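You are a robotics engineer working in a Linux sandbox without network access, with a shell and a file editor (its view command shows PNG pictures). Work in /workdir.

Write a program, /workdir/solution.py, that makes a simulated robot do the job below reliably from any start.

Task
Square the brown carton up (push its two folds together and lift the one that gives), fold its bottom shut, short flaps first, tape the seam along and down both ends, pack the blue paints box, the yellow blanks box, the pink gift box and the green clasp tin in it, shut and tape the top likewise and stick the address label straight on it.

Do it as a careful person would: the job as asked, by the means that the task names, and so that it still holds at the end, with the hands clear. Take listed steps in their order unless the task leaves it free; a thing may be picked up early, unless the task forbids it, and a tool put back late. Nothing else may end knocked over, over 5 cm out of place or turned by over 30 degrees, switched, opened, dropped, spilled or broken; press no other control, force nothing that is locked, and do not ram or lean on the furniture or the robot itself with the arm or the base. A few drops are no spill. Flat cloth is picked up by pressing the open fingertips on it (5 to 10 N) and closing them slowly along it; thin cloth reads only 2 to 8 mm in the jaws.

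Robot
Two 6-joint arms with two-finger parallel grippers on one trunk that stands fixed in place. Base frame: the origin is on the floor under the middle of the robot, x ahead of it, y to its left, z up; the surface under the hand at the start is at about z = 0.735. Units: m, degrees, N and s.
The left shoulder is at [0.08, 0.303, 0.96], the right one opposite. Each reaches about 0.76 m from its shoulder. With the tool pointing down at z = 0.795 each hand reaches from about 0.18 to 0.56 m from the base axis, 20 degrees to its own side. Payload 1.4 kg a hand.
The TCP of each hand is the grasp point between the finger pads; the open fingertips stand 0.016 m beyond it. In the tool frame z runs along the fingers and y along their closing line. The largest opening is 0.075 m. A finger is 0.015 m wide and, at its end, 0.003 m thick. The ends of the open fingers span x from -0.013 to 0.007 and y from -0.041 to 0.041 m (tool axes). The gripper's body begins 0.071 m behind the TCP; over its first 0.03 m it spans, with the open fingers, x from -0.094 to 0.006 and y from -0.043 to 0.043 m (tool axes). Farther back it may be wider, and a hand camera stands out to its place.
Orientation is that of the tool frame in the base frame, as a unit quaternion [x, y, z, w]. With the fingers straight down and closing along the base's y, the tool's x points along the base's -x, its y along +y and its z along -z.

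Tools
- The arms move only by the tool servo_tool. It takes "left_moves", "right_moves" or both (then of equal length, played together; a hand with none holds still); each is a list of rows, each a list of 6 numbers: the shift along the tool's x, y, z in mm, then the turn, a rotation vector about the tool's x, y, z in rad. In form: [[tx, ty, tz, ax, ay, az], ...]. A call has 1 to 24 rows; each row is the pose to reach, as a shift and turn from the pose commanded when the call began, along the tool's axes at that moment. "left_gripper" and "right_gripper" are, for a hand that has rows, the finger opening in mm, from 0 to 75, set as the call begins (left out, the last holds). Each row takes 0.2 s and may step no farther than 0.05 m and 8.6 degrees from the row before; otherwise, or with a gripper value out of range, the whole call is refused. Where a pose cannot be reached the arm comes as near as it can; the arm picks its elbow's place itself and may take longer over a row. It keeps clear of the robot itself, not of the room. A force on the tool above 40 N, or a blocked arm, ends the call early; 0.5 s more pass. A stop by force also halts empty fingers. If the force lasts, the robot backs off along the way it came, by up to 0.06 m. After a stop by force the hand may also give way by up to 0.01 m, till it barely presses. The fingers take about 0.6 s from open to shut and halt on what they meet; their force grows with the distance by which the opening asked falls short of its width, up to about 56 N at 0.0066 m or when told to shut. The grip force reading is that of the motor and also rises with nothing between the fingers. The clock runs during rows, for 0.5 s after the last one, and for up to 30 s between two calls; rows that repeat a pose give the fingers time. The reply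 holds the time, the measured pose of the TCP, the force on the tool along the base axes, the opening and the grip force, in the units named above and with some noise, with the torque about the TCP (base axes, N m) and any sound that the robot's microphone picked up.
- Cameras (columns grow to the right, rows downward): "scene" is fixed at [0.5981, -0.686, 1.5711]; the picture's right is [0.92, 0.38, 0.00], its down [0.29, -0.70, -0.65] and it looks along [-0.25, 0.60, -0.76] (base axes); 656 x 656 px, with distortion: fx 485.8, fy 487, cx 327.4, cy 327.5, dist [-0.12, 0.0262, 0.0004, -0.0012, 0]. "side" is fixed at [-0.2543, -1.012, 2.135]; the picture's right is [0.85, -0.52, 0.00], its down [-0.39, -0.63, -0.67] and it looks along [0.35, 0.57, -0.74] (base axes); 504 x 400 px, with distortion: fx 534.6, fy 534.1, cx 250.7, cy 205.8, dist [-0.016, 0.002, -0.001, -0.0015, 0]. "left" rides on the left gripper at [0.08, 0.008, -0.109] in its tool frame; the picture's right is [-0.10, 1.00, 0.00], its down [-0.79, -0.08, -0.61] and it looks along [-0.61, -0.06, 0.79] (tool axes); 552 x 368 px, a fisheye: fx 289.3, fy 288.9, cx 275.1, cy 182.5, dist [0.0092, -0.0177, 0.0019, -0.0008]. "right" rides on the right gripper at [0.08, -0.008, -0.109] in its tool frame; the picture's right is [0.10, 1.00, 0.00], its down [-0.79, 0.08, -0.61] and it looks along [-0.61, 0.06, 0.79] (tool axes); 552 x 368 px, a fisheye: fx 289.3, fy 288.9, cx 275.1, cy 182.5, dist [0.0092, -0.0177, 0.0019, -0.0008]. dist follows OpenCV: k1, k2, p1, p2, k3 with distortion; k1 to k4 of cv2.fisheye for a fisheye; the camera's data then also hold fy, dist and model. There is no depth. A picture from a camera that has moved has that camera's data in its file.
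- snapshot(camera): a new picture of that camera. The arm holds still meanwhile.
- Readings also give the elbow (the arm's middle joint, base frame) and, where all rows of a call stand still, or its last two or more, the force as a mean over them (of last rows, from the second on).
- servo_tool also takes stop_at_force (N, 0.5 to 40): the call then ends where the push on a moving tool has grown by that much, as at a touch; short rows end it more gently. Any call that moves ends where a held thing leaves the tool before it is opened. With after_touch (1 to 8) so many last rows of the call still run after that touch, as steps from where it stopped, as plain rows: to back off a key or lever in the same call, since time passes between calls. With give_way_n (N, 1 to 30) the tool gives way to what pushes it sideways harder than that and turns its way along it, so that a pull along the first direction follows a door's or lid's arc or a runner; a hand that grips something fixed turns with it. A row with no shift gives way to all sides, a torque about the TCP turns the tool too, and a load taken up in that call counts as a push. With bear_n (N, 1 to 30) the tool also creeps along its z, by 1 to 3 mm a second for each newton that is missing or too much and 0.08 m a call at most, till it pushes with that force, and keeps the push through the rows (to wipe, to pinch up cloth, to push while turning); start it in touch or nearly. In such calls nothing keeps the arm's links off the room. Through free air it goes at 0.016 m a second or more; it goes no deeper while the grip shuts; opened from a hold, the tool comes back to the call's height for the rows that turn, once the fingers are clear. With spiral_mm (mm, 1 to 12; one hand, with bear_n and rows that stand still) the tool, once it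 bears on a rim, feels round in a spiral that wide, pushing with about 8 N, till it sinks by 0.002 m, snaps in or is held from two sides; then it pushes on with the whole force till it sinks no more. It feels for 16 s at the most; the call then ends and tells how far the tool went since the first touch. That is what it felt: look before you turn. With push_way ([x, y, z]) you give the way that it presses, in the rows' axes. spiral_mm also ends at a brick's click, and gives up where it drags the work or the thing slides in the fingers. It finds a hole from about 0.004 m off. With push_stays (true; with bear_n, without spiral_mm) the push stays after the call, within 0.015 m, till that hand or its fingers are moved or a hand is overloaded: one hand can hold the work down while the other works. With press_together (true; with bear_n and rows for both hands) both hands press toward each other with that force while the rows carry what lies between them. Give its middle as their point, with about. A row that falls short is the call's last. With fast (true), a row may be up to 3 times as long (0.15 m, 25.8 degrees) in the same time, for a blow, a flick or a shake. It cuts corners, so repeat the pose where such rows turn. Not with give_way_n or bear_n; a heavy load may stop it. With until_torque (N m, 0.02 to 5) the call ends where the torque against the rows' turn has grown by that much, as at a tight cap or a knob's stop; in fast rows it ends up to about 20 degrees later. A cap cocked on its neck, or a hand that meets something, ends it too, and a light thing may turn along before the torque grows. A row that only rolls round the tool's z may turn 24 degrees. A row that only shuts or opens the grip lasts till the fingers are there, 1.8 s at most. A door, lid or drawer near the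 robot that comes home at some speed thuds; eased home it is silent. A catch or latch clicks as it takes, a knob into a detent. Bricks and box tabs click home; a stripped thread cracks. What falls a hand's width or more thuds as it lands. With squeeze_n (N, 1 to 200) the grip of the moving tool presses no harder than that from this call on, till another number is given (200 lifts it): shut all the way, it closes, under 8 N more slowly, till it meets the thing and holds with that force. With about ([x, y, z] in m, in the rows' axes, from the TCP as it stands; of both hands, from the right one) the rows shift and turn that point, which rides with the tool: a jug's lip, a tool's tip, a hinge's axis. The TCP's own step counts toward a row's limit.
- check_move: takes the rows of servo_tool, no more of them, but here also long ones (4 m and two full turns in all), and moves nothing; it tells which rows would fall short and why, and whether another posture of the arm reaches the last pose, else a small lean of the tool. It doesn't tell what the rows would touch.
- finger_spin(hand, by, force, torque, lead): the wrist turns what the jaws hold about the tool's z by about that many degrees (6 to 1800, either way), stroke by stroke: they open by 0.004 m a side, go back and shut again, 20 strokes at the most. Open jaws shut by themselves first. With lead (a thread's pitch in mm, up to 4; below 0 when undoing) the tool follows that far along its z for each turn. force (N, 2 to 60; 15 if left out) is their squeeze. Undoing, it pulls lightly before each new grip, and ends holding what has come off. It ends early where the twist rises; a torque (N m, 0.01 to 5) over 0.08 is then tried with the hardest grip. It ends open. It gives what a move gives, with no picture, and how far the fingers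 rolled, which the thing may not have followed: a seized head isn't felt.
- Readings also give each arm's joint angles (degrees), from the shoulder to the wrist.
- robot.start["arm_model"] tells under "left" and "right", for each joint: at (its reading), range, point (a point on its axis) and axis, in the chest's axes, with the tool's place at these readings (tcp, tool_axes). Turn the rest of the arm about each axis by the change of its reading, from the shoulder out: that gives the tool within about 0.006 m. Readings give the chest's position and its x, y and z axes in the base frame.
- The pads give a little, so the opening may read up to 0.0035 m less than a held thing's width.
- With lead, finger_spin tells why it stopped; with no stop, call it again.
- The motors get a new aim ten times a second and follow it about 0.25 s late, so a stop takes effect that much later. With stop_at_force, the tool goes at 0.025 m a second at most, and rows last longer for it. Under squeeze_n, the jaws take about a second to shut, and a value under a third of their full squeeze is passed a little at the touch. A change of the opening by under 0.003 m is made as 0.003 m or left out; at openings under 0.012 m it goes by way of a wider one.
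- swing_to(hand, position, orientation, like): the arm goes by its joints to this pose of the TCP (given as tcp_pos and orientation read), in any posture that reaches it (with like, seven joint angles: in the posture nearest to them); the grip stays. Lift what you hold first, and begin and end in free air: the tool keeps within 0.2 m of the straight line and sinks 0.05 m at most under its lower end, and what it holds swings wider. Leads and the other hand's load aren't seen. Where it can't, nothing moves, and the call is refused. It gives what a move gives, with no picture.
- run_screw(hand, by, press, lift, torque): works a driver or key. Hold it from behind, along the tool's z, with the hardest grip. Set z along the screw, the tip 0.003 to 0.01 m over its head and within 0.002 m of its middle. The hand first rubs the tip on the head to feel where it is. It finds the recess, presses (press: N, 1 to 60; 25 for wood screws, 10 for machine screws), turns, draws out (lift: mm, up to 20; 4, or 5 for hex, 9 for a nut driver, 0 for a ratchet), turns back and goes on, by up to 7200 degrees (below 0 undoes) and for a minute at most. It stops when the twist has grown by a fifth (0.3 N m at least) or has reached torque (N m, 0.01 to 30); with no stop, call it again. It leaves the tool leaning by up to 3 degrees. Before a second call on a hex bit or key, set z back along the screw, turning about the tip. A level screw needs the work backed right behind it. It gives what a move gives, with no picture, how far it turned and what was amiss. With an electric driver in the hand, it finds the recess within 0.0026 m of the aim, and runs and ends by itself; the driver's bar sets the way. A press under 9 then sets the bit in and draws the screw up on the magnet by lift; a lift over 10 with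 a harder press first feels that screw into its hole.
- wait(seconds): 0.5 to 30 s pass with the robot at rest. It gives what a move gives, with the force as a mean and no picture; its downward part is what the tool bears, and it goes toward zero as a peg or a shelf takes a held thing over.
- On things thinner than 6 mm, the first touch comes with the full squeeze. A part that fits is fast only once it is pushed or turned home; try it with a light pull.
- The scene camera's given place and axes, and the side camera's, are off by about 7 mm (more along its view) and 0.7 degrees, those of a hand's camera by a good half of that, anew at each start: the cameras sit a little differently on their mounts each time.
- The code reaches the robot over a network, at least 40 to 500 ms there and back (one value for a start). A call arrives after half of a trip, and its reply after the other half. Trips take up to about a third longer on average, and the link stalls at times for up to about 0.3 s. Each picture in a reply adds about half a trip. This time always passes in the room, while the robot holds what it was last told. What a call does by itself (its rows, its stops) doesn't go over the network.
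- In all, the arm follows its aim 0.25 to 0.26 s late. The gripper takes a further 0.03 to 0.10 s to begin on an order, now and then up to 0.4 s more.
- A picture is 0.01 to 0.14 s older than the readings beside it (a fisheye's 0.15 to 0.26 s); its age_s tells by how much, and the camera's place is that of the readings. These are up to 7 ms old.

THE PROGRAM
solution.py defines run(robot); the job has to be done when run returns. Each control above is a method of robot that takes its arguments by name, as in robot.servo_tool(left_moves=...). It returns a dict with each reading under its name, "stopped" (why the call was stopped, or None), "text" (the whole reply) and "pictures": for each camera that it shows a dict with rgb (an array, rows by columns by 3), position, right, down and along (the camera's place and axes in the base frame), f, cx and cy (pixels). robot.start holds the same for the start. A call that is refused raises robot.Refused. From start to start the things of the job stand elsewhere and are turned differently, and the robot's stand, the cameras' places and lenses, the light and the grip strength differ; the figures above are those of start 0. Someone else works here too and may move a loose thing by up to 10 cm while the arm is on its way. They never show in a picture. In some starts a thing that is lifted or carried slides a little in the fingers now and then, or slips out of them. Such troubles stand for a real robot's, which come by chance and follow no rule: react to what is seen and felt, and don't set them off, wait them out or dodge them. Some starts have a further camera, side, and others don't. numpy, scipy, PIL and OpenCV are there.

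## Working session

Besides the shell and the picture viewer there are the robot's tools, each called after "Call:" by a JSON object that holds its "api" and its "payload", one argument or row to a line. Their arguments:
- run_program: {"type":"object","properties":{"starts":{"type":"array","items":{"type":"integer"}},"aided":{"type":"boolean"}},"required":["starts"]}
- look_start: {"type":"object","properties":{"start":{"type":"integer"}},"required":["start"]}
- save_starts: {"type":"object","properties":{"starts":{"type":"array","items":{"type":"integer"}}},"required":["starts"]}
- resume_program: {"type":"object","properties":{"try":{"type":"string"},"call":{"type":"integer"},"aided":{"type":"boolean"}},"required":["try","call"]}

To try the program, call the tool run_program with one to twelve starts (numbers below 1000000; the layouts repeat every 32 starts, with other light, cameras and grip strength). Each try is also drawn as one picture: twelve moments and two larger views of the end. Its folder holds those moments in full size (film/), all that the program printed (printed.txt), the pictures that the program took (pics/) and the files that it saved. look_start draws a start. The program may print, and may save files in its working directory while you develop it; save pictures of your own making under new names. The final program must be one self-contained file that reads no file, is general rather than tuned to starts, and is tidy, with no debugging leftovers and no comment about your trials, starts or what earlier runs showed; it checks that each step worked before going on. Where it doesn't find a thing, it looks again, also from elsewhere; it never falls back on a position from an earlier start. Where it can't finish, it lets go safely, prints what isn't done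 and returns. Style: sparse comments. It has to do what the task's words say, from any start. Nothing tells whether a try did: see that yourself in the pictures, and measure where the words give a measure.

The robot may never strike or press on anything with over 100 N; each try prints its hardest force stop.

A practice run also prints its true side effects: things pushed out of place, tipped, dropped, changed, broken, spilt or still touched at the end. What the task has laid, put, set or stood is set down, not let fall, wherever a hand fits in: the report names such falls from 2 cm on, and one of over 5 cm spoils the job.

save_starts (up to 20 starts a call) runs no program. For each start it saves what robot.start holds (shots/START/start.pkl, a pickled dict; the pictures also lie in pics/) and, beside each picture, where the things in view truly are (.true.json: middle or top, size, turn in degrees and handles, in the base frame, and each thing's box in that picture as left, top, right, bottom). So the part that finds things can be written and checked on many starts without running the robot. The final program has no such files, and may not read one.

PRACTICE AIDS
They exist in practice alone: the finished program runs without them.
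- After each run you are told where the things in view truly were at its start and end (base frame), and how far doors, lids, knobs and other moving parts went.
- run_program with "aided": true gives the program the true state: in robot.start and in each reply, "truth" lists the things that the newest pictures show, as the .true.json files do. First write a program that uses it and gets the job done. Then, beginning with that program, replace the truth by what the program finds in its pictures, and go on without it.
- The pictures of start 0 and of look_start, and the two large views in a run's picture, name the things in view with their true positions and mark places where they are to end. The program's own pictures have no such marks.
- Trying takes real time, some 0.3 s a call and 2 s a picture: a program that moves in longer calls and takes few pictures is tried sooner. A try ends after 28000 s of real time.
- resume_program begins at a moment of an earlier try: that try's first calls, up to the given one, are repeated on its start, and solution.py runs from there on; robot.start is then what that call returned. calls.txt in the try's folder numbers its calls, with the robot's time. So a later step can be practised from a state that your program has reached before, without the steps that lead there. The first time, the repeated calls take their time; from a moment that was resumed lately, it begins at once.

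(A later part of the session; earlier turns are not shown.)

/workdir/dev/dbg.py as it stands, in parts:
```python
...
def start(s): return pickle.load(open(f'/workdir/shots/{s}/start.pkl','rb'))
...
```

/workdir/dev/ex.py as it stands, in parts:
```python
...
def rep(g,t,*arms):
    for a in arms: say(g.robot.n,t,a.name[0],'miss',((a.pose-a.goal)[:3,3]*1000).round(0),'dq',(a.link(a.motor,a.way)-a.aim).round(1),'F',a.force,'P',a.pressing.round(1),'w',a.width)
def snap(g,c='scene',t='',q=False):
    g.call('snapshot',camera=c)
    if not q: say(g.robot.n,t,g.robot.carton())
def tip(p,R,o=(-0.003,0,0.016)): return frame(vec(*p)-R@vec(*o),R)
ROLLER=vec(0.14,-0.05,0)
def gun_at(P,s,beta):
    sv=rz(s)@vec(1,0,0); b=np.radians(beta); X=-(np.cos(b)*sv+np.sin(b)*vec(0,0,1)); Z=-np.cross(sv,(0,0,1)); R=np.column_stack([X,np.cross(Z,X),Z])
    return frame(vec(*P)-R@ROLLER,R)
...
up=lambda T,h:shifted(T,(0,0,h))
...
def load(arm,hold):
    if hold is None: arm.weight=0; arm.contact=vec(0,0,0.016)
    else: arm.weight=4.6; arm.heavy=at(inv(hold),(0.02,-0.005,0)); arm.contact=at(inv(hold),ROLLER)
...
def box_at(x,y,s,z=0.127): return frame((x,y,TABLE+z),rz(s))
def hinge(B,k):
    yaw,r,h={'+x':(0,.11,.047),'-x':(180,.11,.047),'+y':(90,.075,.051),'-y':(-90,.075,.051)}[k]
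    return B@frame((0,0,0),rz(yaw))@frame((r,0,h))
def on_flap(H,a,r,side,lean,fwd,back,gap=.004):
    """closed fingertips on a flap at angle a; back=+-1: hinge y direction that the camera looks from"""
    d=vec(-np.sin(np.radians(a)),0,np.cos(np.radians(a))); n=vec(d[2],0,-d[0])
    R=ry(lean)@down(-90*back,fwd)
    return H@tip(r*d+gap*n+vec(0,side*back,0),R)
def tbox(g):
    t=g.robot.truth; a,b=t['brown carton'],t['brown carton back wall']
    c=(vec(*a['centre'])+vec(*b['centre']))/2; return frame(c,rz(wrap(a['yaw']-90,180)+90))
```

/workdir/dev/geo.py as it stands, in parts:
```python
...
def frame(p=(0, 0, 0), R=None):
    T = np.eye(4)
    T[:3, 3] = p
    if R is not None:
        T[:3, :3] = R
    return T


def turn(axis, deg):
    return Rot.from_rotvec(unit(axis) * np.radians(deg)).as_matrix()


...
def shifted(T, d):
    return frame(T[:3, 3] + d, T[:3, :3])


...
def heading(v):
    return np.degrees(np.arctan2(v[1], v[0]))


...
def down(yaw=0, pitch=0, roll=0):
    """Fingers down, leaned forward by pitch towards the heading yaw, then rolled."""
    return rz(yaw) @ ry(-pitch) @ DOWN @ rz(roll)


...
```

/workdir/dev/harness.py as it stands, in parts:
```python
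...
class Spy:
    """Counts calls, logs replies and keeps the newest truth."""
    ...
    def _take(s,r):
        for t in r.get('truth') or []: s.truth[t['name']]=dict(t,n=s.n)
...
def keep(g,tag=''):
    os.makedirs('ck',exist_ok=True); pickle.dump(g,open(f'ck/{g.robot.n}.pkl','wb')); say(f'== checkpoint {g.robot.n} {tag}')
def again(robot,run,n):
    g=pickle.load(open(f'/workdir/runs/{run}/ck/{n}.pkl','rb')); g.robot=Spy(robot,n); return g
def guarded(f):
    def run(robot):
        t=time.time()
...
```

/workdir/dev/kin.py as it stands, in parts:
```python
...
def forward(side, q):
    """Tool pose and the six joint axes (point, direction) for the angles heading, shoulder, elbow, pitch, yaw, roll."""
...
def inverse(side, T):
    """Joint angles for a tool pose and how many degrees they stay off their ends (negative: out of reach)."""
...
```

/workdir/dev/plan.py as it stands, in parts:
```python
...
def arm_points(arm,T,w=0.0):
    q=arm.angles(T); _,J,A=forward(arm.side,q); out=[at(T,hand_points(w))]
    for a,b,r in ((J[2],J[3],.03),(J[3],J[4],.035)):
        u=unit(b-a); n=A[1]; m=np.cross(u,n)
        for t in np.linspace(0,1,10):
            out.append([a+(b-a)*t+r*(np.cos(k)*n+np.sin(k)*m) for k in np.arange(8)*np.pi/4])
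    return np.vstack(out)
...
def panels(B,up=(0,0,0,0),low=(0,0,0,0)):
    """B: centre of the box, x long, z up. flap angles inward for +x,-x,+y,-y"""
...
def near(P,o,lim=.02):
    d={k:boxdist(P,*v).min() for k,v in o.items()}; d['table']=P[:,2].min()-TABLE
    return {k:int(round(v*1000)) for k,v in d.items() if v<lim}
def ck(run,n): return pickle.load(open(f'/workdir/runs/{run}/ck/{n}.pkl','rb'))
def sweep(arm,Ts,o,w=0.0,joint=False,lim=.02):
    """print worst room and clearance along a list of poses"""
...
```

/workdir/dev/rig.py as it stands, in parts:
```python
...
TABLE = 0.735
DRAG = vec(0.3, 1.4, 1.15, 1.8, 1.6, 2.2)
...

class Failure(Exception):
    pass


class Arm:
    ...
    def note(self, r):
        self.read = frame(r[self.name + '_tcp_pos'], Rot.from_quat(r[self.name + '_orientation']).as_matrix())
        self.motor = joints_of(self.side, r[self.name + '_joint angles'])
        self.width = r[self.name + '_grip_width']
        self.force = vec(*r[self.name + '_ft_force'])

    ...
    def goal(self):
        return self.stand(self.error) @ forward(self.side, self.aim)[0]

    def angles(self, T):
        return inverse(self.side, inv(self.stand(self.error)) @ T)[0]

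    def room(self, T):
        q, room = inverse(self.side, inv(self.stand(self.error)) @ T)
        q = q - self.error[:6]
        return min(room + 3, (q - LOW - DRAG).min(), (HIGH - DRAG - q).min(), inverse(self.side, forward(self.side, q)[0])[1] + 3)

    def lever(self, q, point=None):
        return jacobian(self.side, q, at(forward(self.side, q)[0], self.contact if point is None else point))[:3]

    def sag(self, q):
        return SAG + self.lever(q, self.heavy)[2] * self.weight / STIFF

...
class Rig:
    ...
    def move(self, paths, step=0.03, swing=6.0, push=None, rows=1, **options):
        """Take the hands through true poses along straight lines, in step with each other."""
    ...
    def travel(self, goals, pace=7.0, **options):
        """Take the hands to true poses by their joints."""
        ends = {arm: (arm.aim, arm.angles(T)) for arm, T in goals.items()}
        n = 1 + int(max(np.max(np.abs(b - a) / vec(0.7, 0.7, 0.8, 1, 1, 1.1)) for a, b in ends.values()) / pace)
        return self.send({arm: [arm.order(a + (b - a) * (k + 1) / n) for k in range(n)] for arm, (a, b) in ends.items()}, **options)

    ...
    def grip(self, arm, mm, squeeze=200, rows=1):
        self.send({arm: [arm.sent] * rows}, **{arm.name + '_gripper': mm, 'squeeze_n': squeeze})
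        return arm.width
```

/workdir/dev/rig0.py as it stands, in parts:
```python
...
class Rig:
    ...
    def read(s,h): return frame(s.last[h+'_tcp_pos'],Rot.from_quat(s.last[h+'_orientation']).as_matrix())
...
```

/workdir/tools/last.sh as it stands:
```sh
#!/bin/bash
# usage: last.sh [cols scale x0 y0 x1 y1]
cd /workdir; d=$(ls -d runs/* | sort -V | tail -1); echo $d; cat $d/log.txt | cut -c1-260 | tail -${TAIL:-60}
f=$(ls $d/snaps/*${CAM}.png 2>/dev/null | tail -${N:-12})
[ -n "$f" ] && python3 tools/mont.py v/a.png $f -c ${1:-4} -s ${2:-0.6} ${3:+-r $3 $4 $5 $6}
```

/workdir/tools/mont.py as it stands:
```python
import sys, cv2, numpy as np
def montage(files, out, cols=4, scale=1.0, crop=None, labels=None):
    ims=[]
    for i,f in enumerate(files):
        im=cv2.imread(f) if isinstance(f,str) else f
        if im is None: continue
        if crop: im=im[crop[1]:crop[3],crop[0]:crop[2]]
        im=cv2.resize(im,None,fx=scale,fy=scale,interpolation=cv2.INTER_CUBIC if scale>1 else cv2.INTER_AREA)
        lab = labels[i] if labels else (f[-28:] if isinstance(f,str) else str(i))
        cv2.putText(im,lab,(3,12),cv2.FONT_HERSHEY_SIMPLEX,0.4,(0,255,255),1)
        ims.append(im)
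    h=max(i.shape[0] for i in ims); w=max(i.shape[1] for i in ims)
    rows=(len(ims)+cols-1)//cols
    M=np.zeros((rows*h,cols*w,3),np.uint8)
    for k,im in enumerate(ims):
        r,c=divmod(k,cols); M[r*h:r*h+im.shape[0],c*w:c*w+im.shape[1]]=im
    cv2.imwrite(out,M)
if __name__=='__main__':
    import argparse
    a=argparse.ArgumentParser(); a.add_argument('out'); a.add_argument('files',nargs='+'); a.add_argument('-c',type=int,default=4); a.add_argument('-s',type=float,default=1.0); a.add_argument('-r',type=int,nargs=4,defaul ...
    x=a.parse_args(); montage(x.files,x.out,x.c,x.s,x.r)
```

```bash
cd /workdir; cat > /tmp/t.py <<'E'
import sys; sys.path.insert(0,'/workdir/dev')
from plan import *
from scipy.spatial import cKDTree
g=ck('023_start10',53); L,R=g.arms
C=frame((0.411,0.043,TABLE),rz(-3))
def pinch(a,phi=15): return ry(a)@rz(phi)@down(0,90,-90)
D=frame((0.45,-0.02,TABLE),rz(-158))
sweep(R,[R.goal,C@frame((-.085,.02,.27),pinch(35)),frame((.36,-.02,1.03),rz(-25)@pinch(65)),frame((.37,-.08,1.02),rz(-80)@pinch(90)),D@frame((.075,0.02,.26),pinch(100)),D@frame((.075,0.02,.222),pinch(95))],{})
B=box_at(.45,-.02,112)
for a,b,r in ((-20,-20,.06),(0,0,.06),(30,45,.06),(60,80,.055),(90,90,.05)):
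    o=panels(B,(90,90,b,a))
    for p in (30,45,60):
        TL=B@tip(at(inv(B)@hinge(B,'-y'),(-r*np.sin(np.radians(a)),.05,r*np.cos(np.radians(a)))),down(180,p),(-.003,.025,.016))
        H=hinge(B,'+y'); rr=min(r,np.interp(b,(45,90),(.06,.04))); TR=H@tip((-rr*np.sin(np.radians(b)),0.01,rr*np.cos(np.radians(b))),down(180,35,-90))
        PL,PR=arm_points(L,TL,.05),arm_points(R,TR)
        print(a,b,p,round(L.room(TL)),near(PL,o),round(R.room(TR)),near(PR,o),round(cKDTree(PL).query(PR)[0].min()*1000), TL[:3,1].round(1),TR[:3,0].round(1))
for s in (112,125):
  B=box_at(.45,-.02,s)
  for hold in (frame((-0.052,-0.021,-0.006),down(180)),):
    for x,z,be in ((-.124,0,150),(-.124,0,135),(-.124,0,115),(-.124,.05,115),(-.11,.067,90),(0,.067,60),(0,.067,90),(.11,.067,60),(.124,.05,20),(.124,0,0),(.124,0,-20),(.124,0,55)):
        T=gun_at(at(B,(x,0,z)),s,be)@hold; print(s,x,z,be,round(R.room(T)),R.angles(T).round(0))
E
python3 /tmp/t.py
```

```text
r 0 room 30 q [ 73.  18.  97.  27. -44. -37.] {}
r 1 room 21 q [ 55.  20.  74.  66. -20. -17.] {}
r 2 room 12 q [37. 20. 73. 75. -6. 26.] {}
r 3 room 10 q [ 38.  20.  79.  77. -16. 107.] {}
r 4 room 10 q [ 38.  24.  81.  75. -15. 106.] {}
-20 -20 30 18 {'up-y': -1} 45 {'up+y': -2} 125 [0.9 0.4 0. ] [ 0.4 -0.9 -0. ]
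-20 -20 45 44 {'up-y': -1} 45 {'up+y': -2} 125 [0.9 0.4 0. ] [ 0.4 -0.9 -0. ]
-20 -20 60 42 {'up-y': -2} 45 {'up+y': -2} 126 [0.9 0.4 0. ] [ 0.4 -0.9 -0. ]
0 0 30 21 {'up-y': -2} 44 {'up+y': -2} 84 [0.9 0.4 0. ] [ 0.4 -0.9 -0. ]
0 0 45 46 {'up-y': -2} 44 {'up+y': -2} 84 [0.9 0.4 0. ] [ 0.4 -0.9 -0. ]
0 0 60 44 {'up-y': -2} 44 {'up+y': -2} 85 [0.9 0.4 0. ] [ 0.4 -0.9 -0. ]
30 45 30 27 {'up+y': 10, 'up-y': -2} 41 {'up+y': -2} 12 [0.9 0.4 0. ] [ 0.4 -0.9 -0. ]
30 45 45 51 {'up+y': 8, 'up-y': -1} 41 {'up+y': -2} 12 [0.9 0.4 0. ] [ 0.4 -0.9 -0. ]
30 45 60 46 {'up+y': 6, 'up-y': -2} 41 {'up+y': -2} 19 [0.9 0.4 0. ] [ 0.4 -0.9 -0. ]
60 80 30 35 {'up+y': 11, 'up-y': -2} 41 {'up-x': 16, 'up+y': -2} 1 [0.9 0.4 0. ] [ 0.4 -0.9 -0. ]
60 80 45 57 {'up+y': 9, 'up-y': -1} 41 {'up-x': 16, 'up+y': -2} 2 [0.9 0.4 0. ] [ 0.4 -0.9 -0. ]
60 80 60 48 {'up+y': 8, 'up-y': -1} 41 {'up-x': 16, 'up+y': -2} 3 [0.9 0.4 0. ] [ 0.4 -0.9 -0. ]
90 90 30 41 {'up+x': -1, 'up+y': -1, 'up-y': -1} 41 {'up-x': 14, 'up+y': -2} 3 [0.9 0.4 0. ] [ 0.4 -0.9 -0. ]
90 90 45 57 {'up+x': 0, 'up+y': 1, 'up-y': 1} 41 {'up-x': 14, 'up+y': -2} 3 [0.9 0.4 0. ] [ 0.4 -0.9 -0. ]
90 90 60 48 {'up+x': -1, 'up+y': -1, 'up-y': -1} 41 {'up-x': 14, 'up+y': -2} 3 [0.9 0.4 0. ] [ 0.4 -0.9 -0. ]
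112 -0.124 0 150 6 [-15.  37. 130. -75.  37.  60.]
112 -0.124 0 135 16 [-11.  23. 134. -66.  33.  45.]
112 -0.124 0 115 29 [ -1.   8. 137. -53.  23.  25.]
112 -0.124 0.05 115 42 [ -2.   1. 130. -40.  24.  25.]
112 -0.11 0.067 90 46 [ 19.  -9. 127. -26.   3.   1.]
112 0 0.067 60 48 [ 58.   7. 114. -30. -36. -28.]
112 0 0.067 90 49 [ 39.  -6. 124. -26. -17.   1.]
112 0.11 0.067 60 36 [ 70.  22.  94. -25. -48. -28.]
112 0.124 0.05 20 26 [ 79.  55.  69. -32. -57. -67.]
112 0.124 0 0 21 [ 81.  77.  58. -42. -59. -87.]
112 0.124 0 -20 1 [  81.   91.   48.  -47.  -59. -107.]
112 0.124 0 55 33 [ 73.  33.  96. -37. -51. -33.]
125 -0.124 0 150 19 [-11.  47. 107. -63.  46.  60.]
125 -0.124 0 135 25 [ -9.  35. 113. -57.  44.  45.]
125 -0.124 0 115 32 [ -2.  21. 120. -50.  37.  25.]
125 -0.124 0.05 115 43 [ -2.  15. 114. -38.  37.  25.]
125 -0.11 0.067 90 54 [ 13.  -0. 119. -28.  22.   1.]
125 0 0.067 60 50 [ 54.  -1. 122. -31. -19. -29.]
125 0 0.067 90 49 [ 32.  -6. 124. -27.   3.   1.]
125 0.11 0.067 60 49 [ 70.  10. 110. -29. -35. -28.]
125 0.124 0.05 20 35 [ 84.  40.  98. -46. -49. -68.]
125 0.124 0 0 20 [ 86.  62.  91. -62. -51. -88.]
125 0.124 0 -20 1 [  86.   77.   84.  -69.  -51. -108.]
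125 0.124 0 55 37 [ 74.  21. 115. -45. -39. -33.]
```

```bash
cd /workdir; cat > solution.py <<'E'
import sys; sys.path.insert(0,'/workdir/dev')
from ex import *
@guarded
def run(robot):
    g=again(robot,'023_start10',53); L,R=g.arms; O=vec(0,0,0)
    C=frame((0.411,0.043,TABLE),rz(-3))
    def pinch(a,phi=15): return ry(a)@rz(phi)@down(0,90,-90)
    D=frame((0.45,-0.02,TABLE),rz(-158))
    g.move({R:[C@frame((-.085,.02,.27),pinch(35)),frame((.36,-.02,1.03),rz(-25)@pinch(65))]},step=.025); snap(g)
    g.move({R:[frame((.37,-.08,1.02),rz(-80)@pinch(90)),D@frame((.075,0.02,.26),pinch(100))]},step=.025)
    g.move({R:D@frame((.075,0.02,.222),pinch(95))},step=.01)
    g.grip(R,40,rows=3); g.move({R:R.goal@frame((0,0,-.06))}); snap(g); keep(g)
    B=tbox(g); say(B[:3,3],heading(B[:3,0]))
    def short(a,r=.06,lean=25,gap=.004): return {L:on_flap(hinge(B,'+x'),a,r,.025,lean,0,1,gap),R:on_flap(hinge(B,'-x'),a,r,.025,lean,10,-1,gap)}
    P=short(0,gap=.025)
    g.move({R:frame((.40,-.17,1.02),down(22,20))},right_gripper=0); g.travel({L:up(P[L],.04),R:up(P[R],.03)},left_gripper=0); g.move(P); snap(g)
    for aa in ((0,15,30,45),(60,75,90),(105,120,135)):
        Q=[short(a,np.interp(a,(45,135),(.06,.05))) for a in aa]; g.move({a:[q[a] for q in Q] for a in g.arms},step=.01); rep(g,aa[-1],L,R); snap(g)
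    keep(g)
    Q=[short(90,.05),short(80,.04,gap=.07)]; g.move({a:[q[a] for q in Q] for a in g.arms},step=.015); snap(g); keep(g)
E
```

```text
(no output)
```

Call:
{"api": "resume_program", "payload": {
  "try": "023_start10",
  "call": 53,
  "aided": true
}}

```text
start 10: the program ran to its end; ended at 85 s after 6 calls; force stops 0; side effects: none; picture: runs/024_start10/film.png
truly, at the start (base frame, m): brown carton middle [0.423, 0.124, 0.737], turned -90.0 degrees; blue paints box middle [0.332, 0.482, 0.754], turned -51.0 degrees; brown carton inside top [0.378, 0.124, 0.813], turned -90.0 degrees; yellow blanks box middle [0.291, 0.311, 0.752], turned 64.0 degrees; pink gift box middle [0.424, 0.381, 0.749], turned 3.0 degrees; green clasp tin middle [0.391, -0.422, 0.752], turned -113.0 degrees; address label middle [0.558, 0.384, 0.81], turned -90.0 degrees; brown carton back bottom flap middle [0.334, -0.026, 0.746], turned to 0.0 degrees (shut 90.0, open 0.0); brown carton back wall middle [0.423, -0.026, 0.746], turned to 178.0 degrees (shut 90.0, open 0.0); brown carton right wall middle [0.423, -0.061, 0.739], turned to 2.0 degrees (shut 90.0, open 0.0); brown carton front bottom flap middle [0.334, 0.124, 0.737], turned to 0.0 degrees (shut 90.0, open 0.0); brown carton left bottom flap middle [0.338, 0.159, 0.743], turned to 0.0 degrees (shut 90.0, open 0.0); brown carton back top flap middle [0.512, -0.026, 0.746], turned to 0.0 degrees (shut 90.0, open 0.0); brown carton left wall middle [0.423, 0.159, 0.743], turned to 2.0 degrees (shut 90.0, open 0.0); red tape gun middle [0.446, -0.252, 0.764], turned 2.0 degrees; brown carton front top flap middle [0.512, 0.124, 0.737], turned to 0.0 degrees (shut 90.0, open 0.0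)
truly, at the end (base frame, m): brown carton middle [0.519, 0.015, 0.861], turned 115.0 degrees; blue paints box middle [0.332, 0.482, 0.754], turned -51.0 degrees; brown carton inside top [0.449, -0.017, 0.906], turned 115.0 degrees; yellow blanks box middle [0.291, 0.311, 0.752], turned 64.0 degrees; pink gift box middle [0.424, 0.381, 0.749], turned 3.0 degrees; green clasp tin middle [0.391, -0.422, 0.752], turned -113.0 degrees; address label middle [0.558, 0.384, 0.81], turned -90.0 degrees; brown carton back bottom flap middle [0.37, -0.034, 0.95], turned to -3.6 degrees (shut 90.0, open 0.0); brown carton back wall middle [0.372, -0.033, 0.861], turned to 96.9 degrees (shut 90.0, open 0.0); brown carton left bottom flap middle [0.492, -0.111, 0.946], turned to -0.0 degrees (shut 90.0, open 0.0); brown carton left wall middle [0.492, -0.111, 0.861], turned to 83.1 degrees (shut 90.0, open 0.0); brown carton front bottom flap middle [0.518, 0.014, 0.95], turned to 0.6 degrees (shut 90.0, open 0.0); brown carton right bottom flap middle [0.399, 0.093, 0.946], turned to -0.0 degrees (shut 90.0, open 0.0); brown carton right wall middle [0.399, 0.092, 0.861], turned to 83.1 degrees (shut 90.0, open 0.0); brown carton back top flap middle [0.372, -0.033, 0.773], turned to -0.9 degrees (shut 90.0, open 0.0); brown carton left top flap middle [0.492, -0.11, 0.777], turned to 1.1 degrees (shut 90.0, open 0.0)
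truly, parts that move: brown carton back bottom flap turns from 90 (shut) to 0 (open) degrees: 0 at the start, -17.6 to 0 on the way, -3.6 at the end; brown carton back wall turns from 90 (shut) to 0 (open) degrees: 178 at the start, 91.2 to 178 on the way, 96.9 at the end; brown carton right wall turns from 90 (shut) to 0 (open) degrees: 2 at the start, 2 to 88.9 on the way, 83.1 at the end; brown carton front bottom flap turns from 90 (shut) to 0 (open) degrees: 0 at the start, 0 to 0.7 on the way, 0.6 at the end; brown carton left bottom flap turns from 90 (shut) to 0 (open) degrees: 0 at the start, 0 to 0 on the way, -0 at the end; brown carton back top flap turns from 90 (shut) to 0 (open) degrees: 0 at the start, -0.9 to 0 on the way, -0.9 at the end; brown carton left wall turns from 90 (shut) to 0 (open) degrees: 2 at the start, 2 to 88.8 on the way, 83.1 at the end; brown carton front top flap turns from 90 (shut) to 0 (open) degrees: 0 at the start, 0 to 0.1 on the way, 0.1 at the end
EXC n
    g.grip(R,40,rows=3); g.move({R:R.goal@frame((0,0,-.06))}); snap(g); keep(g)
                         ~~~~~~^^^^^^^^^^^^^^^^^^^^^^^^^^^^^^
  File "/workdir/dev/rig.py", line 151, in move
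    raise Failure(f'the {arm.name} hand cannot reach there')
rig.Failure: the right hand cannot reach there
```

```bash
cd /workdir; CAM=scene tools/last.sh 4 0.8 170 90 560 480
```

```text
runs/024_start10
55  C[0.259, 0.004, 0.869] y-117 t62 bbfk=-5 btfk=-0.9 bwk=96.5 fbf=0.6 in[0.302, -0.016, 0.944] y-117 lbf=-0 ltf=1.1 lw=83.5 rbf=-0 rtf=-0 rw=83.5
Traceback (most recent call last):
  File "/workdir/dev/harness.py", line 47, in run
    try: f(robot)
         ~^^^^^^^
  File "solution.py", line 12, in run
    g.grip(R,40,rows=3); g.move({R:R.goal@frame((0,0,-.06))}); snap(g); keep(g)
                         ~~~~~~^^^^^^^^^^^^^^^^^^^^^^^^^^^^^^
  File "/workdir/dev/rig.py", line 151, in move
    raise Failure(f'the {arm.name} hand cannot reach there')
rig.Failure: the right hand cannot reach there

real time 15
```

View /workdir/v/a.png

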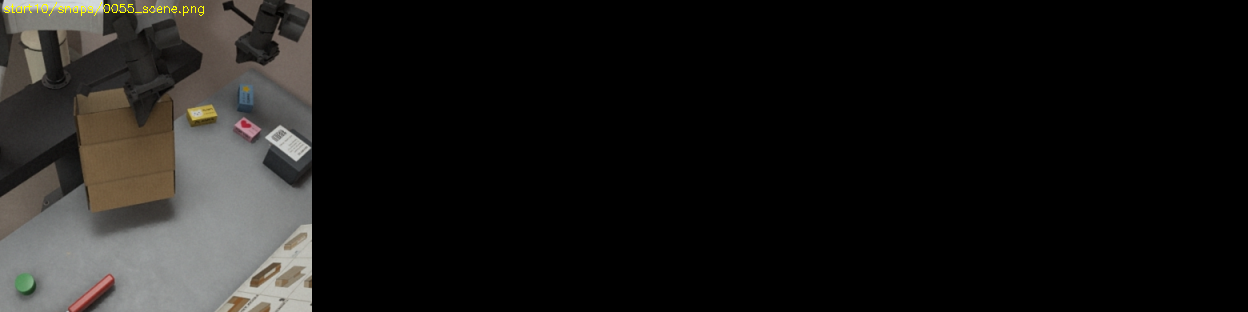

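```bash
cd /workdir; sed -i 's|g.move({R:R.goal@frame((0,0,-.06))}); snap(g); keep(g)|g.move({R:D@frame((.078,.02,.28),pinch(105))}); snap(g); keep(g)|; s|step=.025); snap(g)$|step=.025)|' solution.py; grep -n "pinch(105" solution.py
```

```text
12:    g.grip(R,40,rows=3); g.move({R:D@frame((.078,.02,.28),pinch(105))}); snap(g); keep(g)
```

Call:
{"api": "resume_program", "payload": {
  "try": "023_start10",
  "call": 53,
  "aided": true
}}

```text
start 10: the program ran to its end; ended at 105 s after 19 calls; force stops 0; side effects: none; picture: runs/025_start10/film.png
truly, at the start (base frame, m): brown carton middle [0.423, 0.124, 0.737], turned -90.0 degrees; blue paints box middle [0.332, 0.482, 0.754], turned -51.0 degrees; brown carton inside top [0.378, 0.124, 0.813], turned -90.0 degrees; yellow blanks box middle [0.291, 0.311, 0.752], turned 64.0 degrees; pink gift box middle [0.424, 0.381, 0.749], turned 3.0 degrees; green clasp tin middle [0.391, -0.422, 0.752], turned -113.0 degrees; address label middle [0.558, 0.384, 0.81], turned -90.0 degrees; brown carton back bottom flap middle [0.334, -0.026, 0.746], turned to 0.0 degrees (shut 90.0, open 0.0); brown carton back wall middle [0.423, -0.026, 0.746], turned to 178.0 degrees (shut 90.0, open 0.0); brown carton right wall middle [0.423, -0.061, 0.739], turned to 2.0 degrees (shut 90.0, open 0.0); brown carton front bottom flap middle [0.334, 0.124, 0.737], turned to 0.0 degrees (shut 90.0, open 0.0); brown carton left bottom flap middle [0.338, 0.159, 0.743], turned to 0.0 degrees (shut 90.0, open 0.0); brown carton back top flap middle [0.512, -0.026, 0.746], turned to 0.0 degrees (shut 90.0, open 0.0); brown carton left wall middle [0.423, 0.159, 0.743], turned to 2.0 degrees (shut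 90.0, open 0.0); red tape gun middle [0.446, -0.252, 0.764], turned 2.0 degrees; brown carton front top flap middle [0.512, 0.124, 0.737], turned to 0.0 degrees (shut 90.0, open 0.0)
truly, at the end (base frame, m): brown carton middle [0.521, 0.016, 0.861], turned 114.0 degrees; blue paints box middle [0.332, 0.482, 0.754], turned -51.0 degrees; brown carton inside top [0.451, -0.015, 0.906], turned 114.0 degrees; yellow blanks box middle [0.291, 0.311, 0.752], turned 64.0 degrees; pink gift box middle [0.424, 0.381, 0.749], turned 3.0 degrees; green clasp tin middle [0.391, -0.422, 0.752], turned -113.0 degrees; address label middle [0.558, 0.384, 0.81], turned -90.0 degrees; brown carton left bottom flap middle [0.482, -0.082, 0.925], turned to 63.7 degrees (shut 90.0, open 0.0); brown carton right bottom flap middle [0.416, 0.06, 0.928], turned to 58.2 degrees (shut 90.0, open 0.0); brown carton back bottom flap middle [0.374, -0.041, 0.95], turned to -6.2 degrees (shut 90.0, open 0.0); brown carton left wall middle [0.494, -0.114, 0.861], turned to 87.3 degrees (shut 90.0, open 0.0); brown carton right wall middle [0.404, 0.091, 0.861], turned to 87.3 degrees (shut 90.0, open 0.0); brown carton front bottom flap middle [0.522, 0.016, 0.95], turned to -1.5 degrees (shut 90.0, open 0.0); brown carton back wall middle [0.378, -0.039, 0.861], turned to 92.7 degrees (shut 90.0, open 0.0); brown carton left top flap middle [0.494, -0.114, 0.777], turned to 1.1 degrees (shut 90.0, open 0.0); brown carton right top flap middle [0.405, 0.091, 0.777], turned to -0.0 degrees (shut 90.0, open 0.0)
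truly, parts that move: brown carton back bottom flap turns from 90 (shut) to 0 (open) degrees: 0 at the start, -17.6 to 0 on the way, -6.2 at the end; brown carton back wall turns from 90 (shut) to 0 (open) degrees: 178 at the start, 92.6 to 178 on the way, 92.7 at the end; brown carton right wall turns from 90 (shut) to 0 (open) degrees: 2 at the start, 2 to 87.4 on the way, 87.3 at the end; brown carton front bottom flap turns from 90 (shut) to 0 (open) degrees: 0 at the start, -1.6 to 0.6 on the way, -1.5 at the end; brown carton left bottom flap turns from 90 (shut) to 0 (open) degrees: 0 at the start, 0 to 121.2 on the way, 63.7 at the end; brown carton back top flap turns from 90 (shut) to 0 (open) degrees: 0 at the start, -0.9 to 0 on the way, -0.9 at the end; brown carton left wall turns from 90 (shut) to 0 (open) degrees: 2 at the start, 2 to 87.4 on the way, 87.3 at the end; brown carton front top flap turns from 90 (shut) to 0 (open) degrees: 0 at the start, 0 to 0 on the way, 0 at the end
```

```bash
cd /workdir; CAM=scene tools/last.sh 3 0.9 170 90 560 480
```

```text
runs/025_start10
60  C[0.52, 0.015, 0.861] y115 t90 bbfk=-3.8 btfk=-0.9 bwk=96.5 fbf=0.6 in[0.45, -0.017, 0.906] y115 lbf=-0 ltf=1.1 lw=83.5 rbf=-0 rw=83.5
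== checkpoint 60 
[ 0.447 -0.01   0.861] 115.0
64  C[0.52, 0.015, 0.861] y115 t90 bbfk=-3.8 bwk=96.5 fbf=0.6 in[0.45, -0.017, 0.906] y115 lbf=-0 ltf=1.1 lw=83.5 rbf=-0 rtf=-0 rw=83.5
65 45 l miss [-3.  9.  1.] dq [ 0.5 -0.7  0.   2.1  1.2 -0.5] F [-5.4  5.7  1.1] P [ 0.8 -2.9 -2. ] w 0.0
65 45 r miss [ 12. -16.   3.] dq [-1.3 -0.3 -1.2  0.2 -3.6  0.5] F [ 6.7 -3.1  5.9] P [-1.2  3.9 -2.4] w 0.0
66  C[0.524, 0.011, 0.861] y114 t90 bbfk=-3.8 bwk=96.2 fbf=-0.4 in[0.454, -0.02, 0.906] y114 lbf=28 ltf=1.1 lw=83.8 rbf=39.1 rtf=-0 rw=83.8
67 90 l miss [1. 5. 7.] dq [ 0.4 -0.8 -0.6  1.7  0.7 -1.1] F [-0.4  4.   7.2] P [ 0.8 -2.5 -3.1] w 0.0
67 90 r miss [ 8. -7. 15.] dq [-0.7 -1.6 -1.4  0.8 -2.3  1.4] F [ 3.5 -1.1  6.1] P [-0.1  2.7 -4.3] w 0.0
68  C[0.523, 0.017, 0.861] y114 t90 bbfk=-6.2 bwk=93.1 fbf=-1.6 in[0.453, -0.014, 0.906] y114 lbf=72 ltf=1.1 lw=86.9 rbf=81.3 rtf=-0 rw=86.9
69 135 l miss [  9. -10.  13.] dq [-0.1 -0.7 -0.8 -2.2 -1.6  0.8] F [ 5.1 -2.8  1.2] P [-0.5  0.8 -2.5] w 0.0
69 135 r miss [ 1.  7. 10.] dq [ 0.4 -0.6 -1.1  0.6  1.2 -0.6] F [0.4 1.2 5. ] P [ 0.6 -0.9 -2.1] w 0.0
70  C[0.523, 0.017, 0.861] y114 t90 bbfk=-6.2 bwk=92.6 fbf=-1.5 in[0.452, -0.014, 0.906] y114 lbf=121.2 ltf=1.1 lw=87.4 rbf=109.7 rtf=-0 rw=87.4
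== checkpoint 70 
72  C[0.521, 0.016, 0.861] y114 t90 bbfk=-6.2 bwk=92.7 fbf=-1.5 in[0.451, -0.015, 0.906] y114 lbf=63.7 ltf=1.1 lw=87.3 rbf=58.2 rtf=-0 rw=87.3
== checkpoint 72 
real time 39
```

View /workdir/v/a.png

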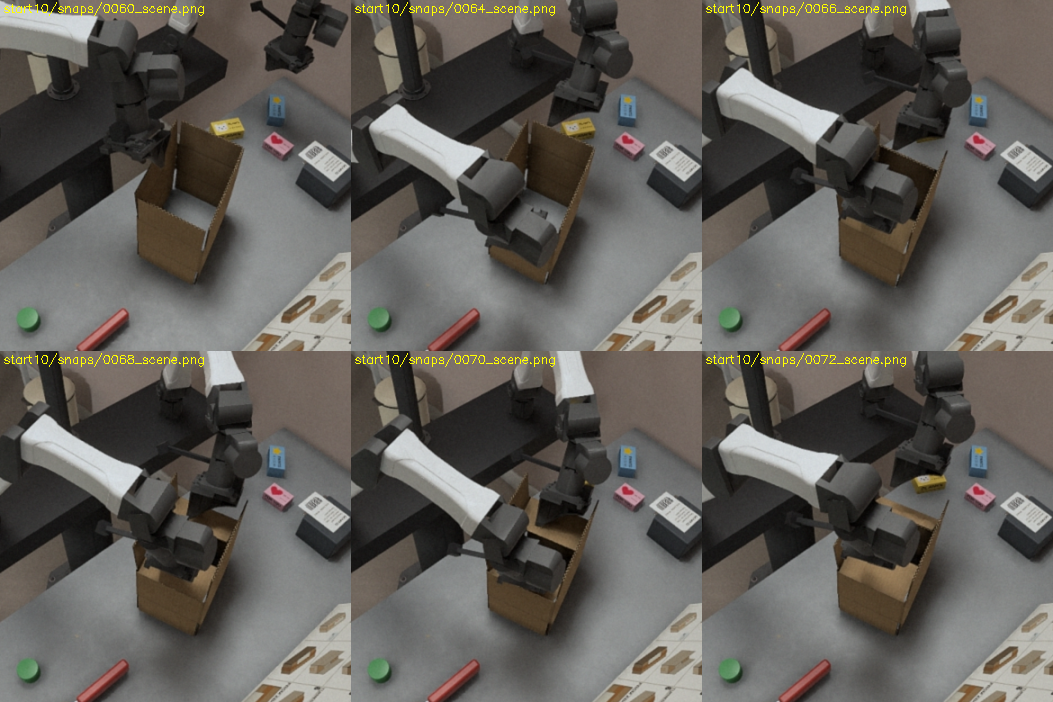

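```bash
cd /workdir; cat >> dev/ex.py <<'E'
def normal(H,a): return H[:3,:3]@vec(np.cos(np.radians(a)),0,np.sin(np.radians(a)))
def arc(H,a,r,side=0,gap=.002):
    s,c=np.sin(np.radians(a)),np.cos(np.radians(a)); return at(H,(-r*s+gap*c,side,r*c+gap*s))
E
cat > solution.py <<'E'
import sys; sys.path.insert(0,'/workdir/dev')
from ex import *
@guarded
def run(robot):
    g=again(robot,'025_start10',70); L,R=g.arms; O=vec(0,0,0)
    B=tbox(g); HS={L:hinge(B,'+x'),R:hinge(B,'-x')}
    def short(a,r=.06,lean=25,gap=.003): return {L:on_flap(HS[L],a,r,.025,lean,0,1,gap),R:on_flap(HS[R],a,r,.025,lean,5,-1,gap)}
    for a,l in ((135,15),(155,6)):
        g.move(short(a,.058,l),step=.008,push={k:-3.5*normal(H,a) for k,H in HS.items()}); rep(g,a,L,R); snap(g)
    g.move(short(110,.05,15),step=.015,push={L:O,R:O}); g.move(short(80,.03,25,gap=.085)); snap(g); keep(g)
    B=tbox(g); HN,HF=hinge(B,'+y'),hinge(B,'-y'); L.contact=vec(-.003,.025,.016)
    def long(a,b,gap=.002,h=0):
        r=np.interp(a,(30,90),(.06,.05)); rr=np.interp(b,(45,90),(.06,.045))
        return {L:up(tip(arc(HF,a,r,.055,gap),B[:3,:3]@down(180,55),L.contact),h),R:up(tip(arc(HN,b,rr,.015,gap),HN[:3,:3]@down(180,55)),h)}
    g.travel(long(0,0,.02,.05),left_gripper=50); g.move(long(0,0,.02)); snap(g)
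    for a,b in ((10,20),(30,45),(60,75),(90,90)):
        g.move(long(a,b),step=.008,push={L:-normal(HF,a)*min(a/12,5),R:-normal(HN,b)*min(b/12,5)}); rep(g,a,L,R); snap(g)
    keep(g)
    g.move({L:L.goal},push={L:vec(0,0,-9)},rows=2)
    g.move({R:shifted(R.goal,(-.03,-.04,.06))},push={R:O}); snap(g); keep(g)
E
```

```text
(no output)
```

Call:
{"api": "resume_program", "payload": {
  "try": "025_start10",
  "call": 70,
  "aided": true
}}

```text
start 10: the program ran to its end; ended at 107 s after 5 calls; force stops 0; side effects: order left bottom is still touched; order right bottom is still touched; picture: runs/026_start10/film.png
truly, at the start (base frame, m): brown carton middle [0.423, 0.124, 0.737], turned -90.0 degrees; blue paints box middle [0.332, 0.482, 0.754], turned -51.0 degrees; brown carton inside top [0.378, 0.124, 0.813], turned -90.0 degrees; yellow blanks box middle [0.291, 0.311, 0.752], turned 64.0 degrees; pink gift box middle [0.424, 0.381, 0.749], turned 3.0 degrees; green clasp tin middle [0.391, -0.422, 0.752], turned -113.0 degrees; address label middle [0.558, 0.384, 0.81], turned -90.0 degrees; brown carton back bottom flap middle [0.334, -0.026, 0.746], turned to 0.0 degrees (shut 90.0, open 0.0); brown carton back wall middle [0.423, -0.026, 0.746], turned to 178.0 degrees (shut 90.0, open 0.0); brown carton right wall middle [0.423, -0.061, 0.739], turned to 2.0 degrees (shut 90.0, open 0.0); brown carton front bottom flap middle [0.334, 0.124, 0.737], turned to 0.0 degrees (shut 90.0, open 0.0); brown carton left bottom flap middle [0.338, 0.159, 0.743], turned to 0.0 degrees (shut 90.0, open 0.0); brown carton back top flap middle [0.512, -0.026, 0.746], turned to 0.0 degrees (shut 90.0, open 0.0); brown carton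 left wall middle [0.423, 0.159, 0.743], turned to 2.0 degrees (shut 90.0, open 0.0); red tape gun middle [0.446, -0.252, 0.764], turned 2.0 degrees; brown carton front top flap middle [0.512, 0.124, 0.737], turned to 0.0 degrees (shut 90.0, open 0.0)
truly, at the end (base frame, m): brown carton middle [0.518, 0.016, 0.861], turned 114.0 degrees; blue paints box middle [0.332, 0.482, 0.754], turned -51.0 degrees; brown carton inside top [0.447, -0.015, 0.906], turned 114.0 degrees; yellow blanks box middle [0.291, 0.311, 0.752], turned 64.0 degrees; pink gift box middle [0.424, 0.381, 0.749], turned 3.0 degrees; green clasp tin middle [0.391, -0.422, 0.752], turned -113.0 degrees; address label middle [0.558, 0.384, 0.81], turned -90.0 degrees; brown carton right bottom flap middle [0.415, 0.056, 0.9], turned to 102.2 degrees (shut 90.0, open 0.0); brown carton left bottom flap middle [0.477, -0.08, 0.898], turned to 105.1 degrees (shut 90.0, open 0.0); brown carton left wall middle [0.491, -0.115, 0.861], turned to 87.9 degrees (shut 90.0, open 0.0); brown carton right wall middle [0.401, 0.09, 0.861], turned to 87.9 degrees (shut 90.0, open 0.0); brown carton back bottom flap middle [0.371, -0.042, 0.95], turned to -6.1 degrees (shut 90.0, open 0.0); brown carton back wall middle [0.375, -0.041, 0.861], turned to 92.1 degrees (shut 90.0, open 0.0); brown carton front bottom flap middle [0.518, 0.017, 0.95], turned to -1.5 degrees (shut 90.0, open 0.0); brown carton left top flap middle [0.491, -0.114, 0.777], turned to 1.1 degrees (shut 90.0, open 0.0); brown carton right top flap middle [0.401, 0.09, 0.777], turned to -0.0 degrees (shut 90.0, open 0.0)
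truly, parts that move: brown carton back bottom flap turns from 90 (shut) to 0 (open) degrees: 0 at the start, -17.6 to 0 on the way, -6.1 at the end; brown carton back wall turns from 90 (shut) to 0 (open) degrees: 178 at the start, 92 to 178 on the way, 92.1 at the end; brown carton right wall turns from 90 (shut) to 0 (open) degrees: 2 at the start, 2 to 88 on the way, 87.9 at the end; brown carton front bottom flap turns from 90 (shut) to 0 (open) degrees: 0 at the start, -1.6 to 0.6 on the way, -1.5 at the end; brown carton left bottom flap turns from 90 (shut) to 0 (open) degrees: 0 at the start, 0 to 157.4 on the way, 105.1 at the end; brown carton back top flap turns from 90 (shut) to 0 (open) degrees: 0 at the start, -0.9 to 1.9 on the way, 1.9 at the end; brown carton left wall turns from 90 (shut) to 0 (open) degrees: 2 at the start, 2 to 88 on the way, 87.9 at the end; brown carton front top flap turns from 90 (shut) to 0 (open) degrees: 0 at the start, 0 to 0 on the way, 0 at the end
EXC ; g.move(short(80,.03,25,gap=.085)); snap(g); keep(g)
                                                        ~~~~~~^^^^^^^^^^^^^^^^^^^^^^^^^^^
  File "/workdir/dev/rig.py", line 151, in move
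    raise Failure(f'the {arm.name} hand cannot reach there')
rig.Failure: the right hand cannot reach there
```

```bash
cd /workdir; N=9 CAM=scene tools/last.sh 3 1 190 110 540 440
```

```text
runs/026_start10
71 135 l miss [-2.  5. -3.] dq [0.1 0.3 0.1 0.7 0.5 1.5] F [-3.1  1.  -0.1] P [-0.9  1.6 -2. ] w 0.0
71 135 r miss [ 4. -1.  3.] dq [-0.4  0.2 -1.   0.3 -0.3  1.2] F [-6.6 -1.2  1.4] P [ 0.7 -1.1 -4.4] w 0.0
72  C[0.519, 0.017, 0.861] y114 t90 bbfk=-6.2 btfk=1.5 bwk=92 fbf=-1.5 in[0.449, -0.014, 0.906] y114 lbf=136.4 ltf=1.1 lw=88 rbf=140.8 rtf=-0 rw=88
73 155 l miss [-3.  7. -3.] dq [ 0.1 -0.   0.5  0.7  0.9  1.7] F [-2.5  0.8 -0.1] P [-1.   2.1 -0.7] w 0.0
73 155 r miss [-1. -5.  1.] dq [-0.6  0.6 -1.1  1.9 -0.3  1.3] F [ 4.5  2.8 10. ] P [ 1.6 -1.  -3.2] w 0.0
74  C[0.519, 0.017, 0.862] y114 t90 bbfk=-6.2 btfk=1.9 bwk=92 in[0.448, -0.014, 0.906] y114 lbf=157.4 ltf=1.1 lw=88 rbf=159.3 rtf=-0 rw=88
Traceback (most recent call last):
  File "/workdir/dev/harness.py", line 47, in run
    try: f(robot)
         ~^^^^^^^
  File "solution.py", line 10, in run
    g.move(short(110,.05,15),step=.015,push={L:O,R:O}); g.move(short(80,.03,25,gap=.085)); snap(g); keep(g)
                                                        ~~~~~~^^^^^^^^^^^^^^^^^^^^^^^^^^^
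  File "/workdir/dev/rig.py", line 151, in move
    raise Failure(f'the {arm.name} hand cannot reach there')
rig.Failure: the right hand cannot reach there

real time 9
```

View /workdir/v/a.png

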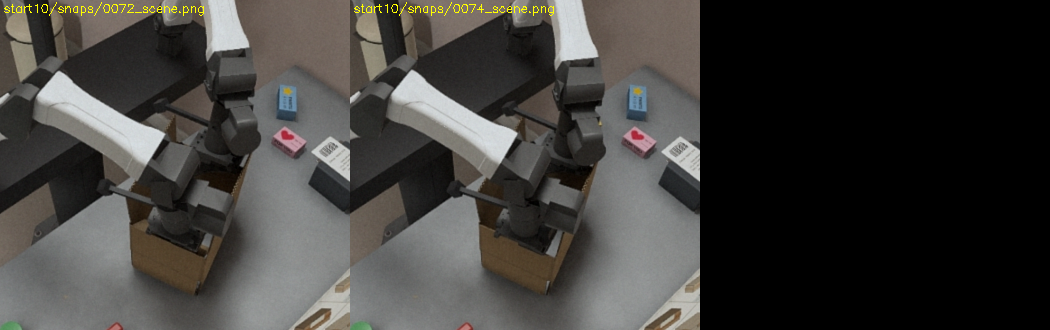

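```bash
cd /workdir; python3 - <<'E'
s=open('dev/rig.py').read()
s=s.replace('''    def lever(self''','''    def within(self, T, margin=3):
        """The pose, leaned about the fingertips as little as it takes to be in reach."""
        end = at(T, TIP)
        across = rz(heading(end - (0.06, 0.3 * self.side, 0))) @ vec(0, -1, 0)
        for lean in [0] + [k * s for k in range(3, 64, 3) for s in (1, -1)]:
            S = tip(end, turn(across, lean) @ T[:3, :3])
            if self.room(S) >= margin:
                return S
        return T

    def lever(self''',1)
s=s.replace('''

class Failure''','''TIP = vec(-0.003, 0, 0.016)


def tip(p, R, point=TIP):
    """The tool pose that has this point of the hand at p."""
    return frame(vec(*p) - R @ vec(*point), R)


class Failure''',1)
open('dev/rig.py','w').write(s)
s=open('dev/ex.py').read()
s=s.replace("def tip(p,R,o=(-0.003,0,0.016)): return frame(vec(*p)-R@vec(*o),R)\n","")
open('dev/ex.py','w').write(s)
s=open('dev/harness.py').read()
s=s.replace("g.robot=Spy(robot,n); return g","g.robot=Spy(robot,n)\n    if hasattr(robot,'adopt'): robot.adopt(g,run,n)\n    return g")
open('dev/harness.py','w').write(s)
E
cat > tools/dry.py <<'E'
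"""kinematic dry run of solution.py: only tells about reach and exceptions"""
import sys,os,glob,shutil; sys.path.insert(0,'/workdir/dev'); sys.path.insert(0,'/workdir')
from plan import *
os.makedirs('/tmp/dry',exist_ok=True); os.chdir('/tmp/dry')
class Dry:
    Refused=RuntimeError
    def __init__(s): s.start=pickle.load(open('/workdir/shots/10/start.pkl','rb')); s.rows=0
    def adopt(s,g,run,n):
        s.g=g; s.truth=[]
        for f in sorted(glob.glob(f'/workdir/runs/{run}/snaps/*_scene.pkl')):
            if int(os.path.basename(f)[:4])<=n: s.pic,s.truth=pickle.load(open(f,'rb'))
        g.robot._take({'truth':s.truth})
    def reply(s):
        r={'stopped':None,'text':'','truth':s.truth}
        for a in s.g.arms:
            q=inverse(a.side,a.sent)[0]-DRAG*a.way-a.sag(a.aim); T=forward(a.side,q)[0]; n=a.name
            r.update({n+'_tcp_pos':T[:3,3],n+'_orientation':Rot.from_matrix(T[:3,:3]).as_quat(),n+'_joint angles':[-a.side*q[0],q[1],0,q[2],q[3],90+a.side*q[4],-a.side*q[5]],n+'_grip_width':0.02,n+'_ft_force':[0,0,0]})
        return r
    def servo_tool(s,**k): s.rows+=len(k.get('left_moves') or k['right_moves'])+3; return s.reply()
    def wait(s,**k): return s.reply()
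    def snapshot(s,camera): return dict(s.reply(),pictures={camera:s.start['pictures'][camera]})
import solution; d=Dry(); solution.run(d); print('dry seconds',d.rows*.2)
E
sed -i 's|g.move(short(80,.03,25,gap=.085));|g.move({a:a.within(T) for a,T in short(80,.03,25,gap=.085).items()});|; s|((135,15),(155,6))|((142,12),)|' solution.py; python3 tools/dry.py
```

```text
dry seconds 16.400000000000002
```

Call:
{"api": "resume_program", "payload": {
  "try": "025_start10",
  "call": 70,
  "aided": true
}}

```text
start 10: the program ran to its end; ended at 102 s after 0 calls; force stops 0; side effects: order left bottom is still touched; order right bottom is still touched; picture: runs/027_start10/film.png
truly, at the start (base frame, m): brown carton middle [0.423, 0.124, 0.737], turned -90.0 degrees; blue paints box middle [0.332, 0.482, 0.754], turned -51.0 degrees; brown carton inside top [0.378, 0.124, 0.813], turned -90.0 degrees; yellow blanks box middle [0.291, 0.311, 0.752], turned 64.0 degrees; pink gift box middle [0.424, 0.381, 0.749], turned 3.0 degrees; green clasp tin middle [0.391, -0.422, 0.752], turned -113.0 degrees; address label middle [0.558, 0.384, 0.81], turned -90.0 degrees; brown carton back bottom flap middle [0.334, -0.026, 0.746], turned to 0.0 degrees (shut 90.0, open 0.0); brown carton back wall middle [0.423, -0.026, 0.746], turned to 178.0 degrees (shut 90.0, open 0.0); brown carton right wall middle [0.423, -0.061, 0.739], turned to 2.0 degrees (shut 90.0, open 0.0); brown carton front bottom flap middle [0.334, 0.124, 0.737], turned to 0.0 degrees (shut 90.0, open 0.0); brown carton left bottom flap middle [0.338, 0.159, 0.743], turned to 0.0 degrees (shut 90.0, open 0.0); brown carton back top flap middle [0.512, -0.026, 0.746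], turned to 0.0 degrees (shut 90.0, open 0.0); brown carton left wall middle [0.423, 0.159, 0.743], turned to 2.0 degrees (shut 90.0, open 0.0); red tape gun middle [0.446, -0.252, 0.764], turned 2.0 degrees; brown carton front top flap middle [0.512, 0.124, 0.737], turned to 0.0 degrees (shut 90.0, open 0.0)
truly, at the end (base frame, m): brown carton middle [0.523, 0.017, 0.861], turned 114.0 degrees; blue paints box middle [0.332, 0.482, 0.754], turned -51.0 degrees; yellow blanks box middle [0.291, 0.311, 0.752], turned 64.0 degrees; pink gift box middle [0.424, 0.381, 0.749], turned 3.0 degrees; green clasp tin middle [0.391, -0.422, 0.752], turned -113.0 degrees; address label middle [0.558, 0.384, 0.81], turned -90.0 degrees; brown carton left bottom flap middle [0.484, -0.083, 0.888], turned to 121.2 degrees (shut 90.0, open 0.0); brown carton right bottom flap middle [0.419, 0.058, 0.895], turned to 109.7 degrees (shut 90.0, open 0.0); brown carton left wall middle [0.496, -0.113, 0.861], turned to 87.4 degrees (shut 90.0, open 0.0); brown carton right wall middle [0.406, 0.092, 0.861], turned to 87.4 degrees (shut 90.0, open 0.0); brown carton back wall middle [0.379, -0.039, 0.861], turned to 92.6 degrees (shut 90.0, open 0.0); brown carton back bottom flap middle [0.375, -0.04, 0.95], turned to -6.2 degrees (shut 90.0, open 0.0); brown carton left top flap middle [0.495, -0.113, 0.777], turned to 1.1 degrees (shut 90.0, open 0.0); brown carton front bottom flap middle [0.523, 0.017, 0.95], turned to -1.5 degrees (shut 90.0, open 0.0); brown carton right top flap middle [0.406, 0.092, 0.777], turned to -0.0 degrees (shut 90.0, open 0.0); brown carton back top flap middle [0.379, -0.039, 0.773], turned to -0.5 degrees (shut 90.0, open 0.0)
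truly, parts that move: brown carton back bottom flap turns from 90 (shut) to 0 (open) degrees: 0 at the start, -6.2 to 0 on the way, -6.2 at the end; brown carton back wall turns from 90 (shut) to 0 (open) degrees: 178 at the start, 92.6 to 178 on the way, 92.6 at the end; brown carton right wall turns from 90 (shut) to 0 (open) degrees: 2 at the start, 2 to 87.4 on the way, 87.4 at the end; brown carton front bottom flap turns from 90 (shut) to 0 (open) degrees: 0 at the start, -1.5 to 0 on the way, -1.5 at the end; brown carton left bottom flap turns from 90 (shut) to 0 (open) degrees: 0 at the start, 0 to 121.2 on the way, 121.2 at the end; brown carton back top flap turns from 90 (shut) to 0 (open) degrees: 0 at the start, -0.5 to 0 on the way, -0.5 at the end; brown carton left wall turns from 90 (shut) to 0 (open) degrees: 2 at the start, 2 to 87.4 on the way, 87.4 at the end; brown carton front top flap turns from 90 (shut) to 0 (open) degrees: 0 at the start, 0 to 0 on the way, 0 at the end
EXC in(robot,'025_start10',70); L,R=g.arms; O=vec(0,0,0)
  File "/workdir/dev/harness.py", line 44, in again
    if hasattr(robot,'adopt'): robot.adopt(g,run,n)
                               ~~~~~~~~~~~^^^^^^^^^
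TypeError: Robot.__getattr__.<locals>.call() takes 0 positional arguments but 3 were given
```

```bash
cd /workdir; N=8 CAM=scene tools/last.sh 4 0.9 190 110 540 440
```

```text
runs/027_start10
Traceback (most recent call last):
  File "/workdir/dev/harness.py", line 49, in run
    try: f(robot)
         ~^^^^^^^
  File "solution.py", line 5, in run
    g=again(robot,'025_start10',70); L,R=g.arms; O=vec(0,0,0)
  File "/workdir/dev/harness.py", line 44, in again
    if hasattr(robot,'adopt'): robot.adopt(g,run,n)
                               ~~~~~~~~~~~^^^^^^^^^
TypeError: Robot.__getattr__.<locals>.call() takes 0 positional arguments but 3 were given

real time 0
```

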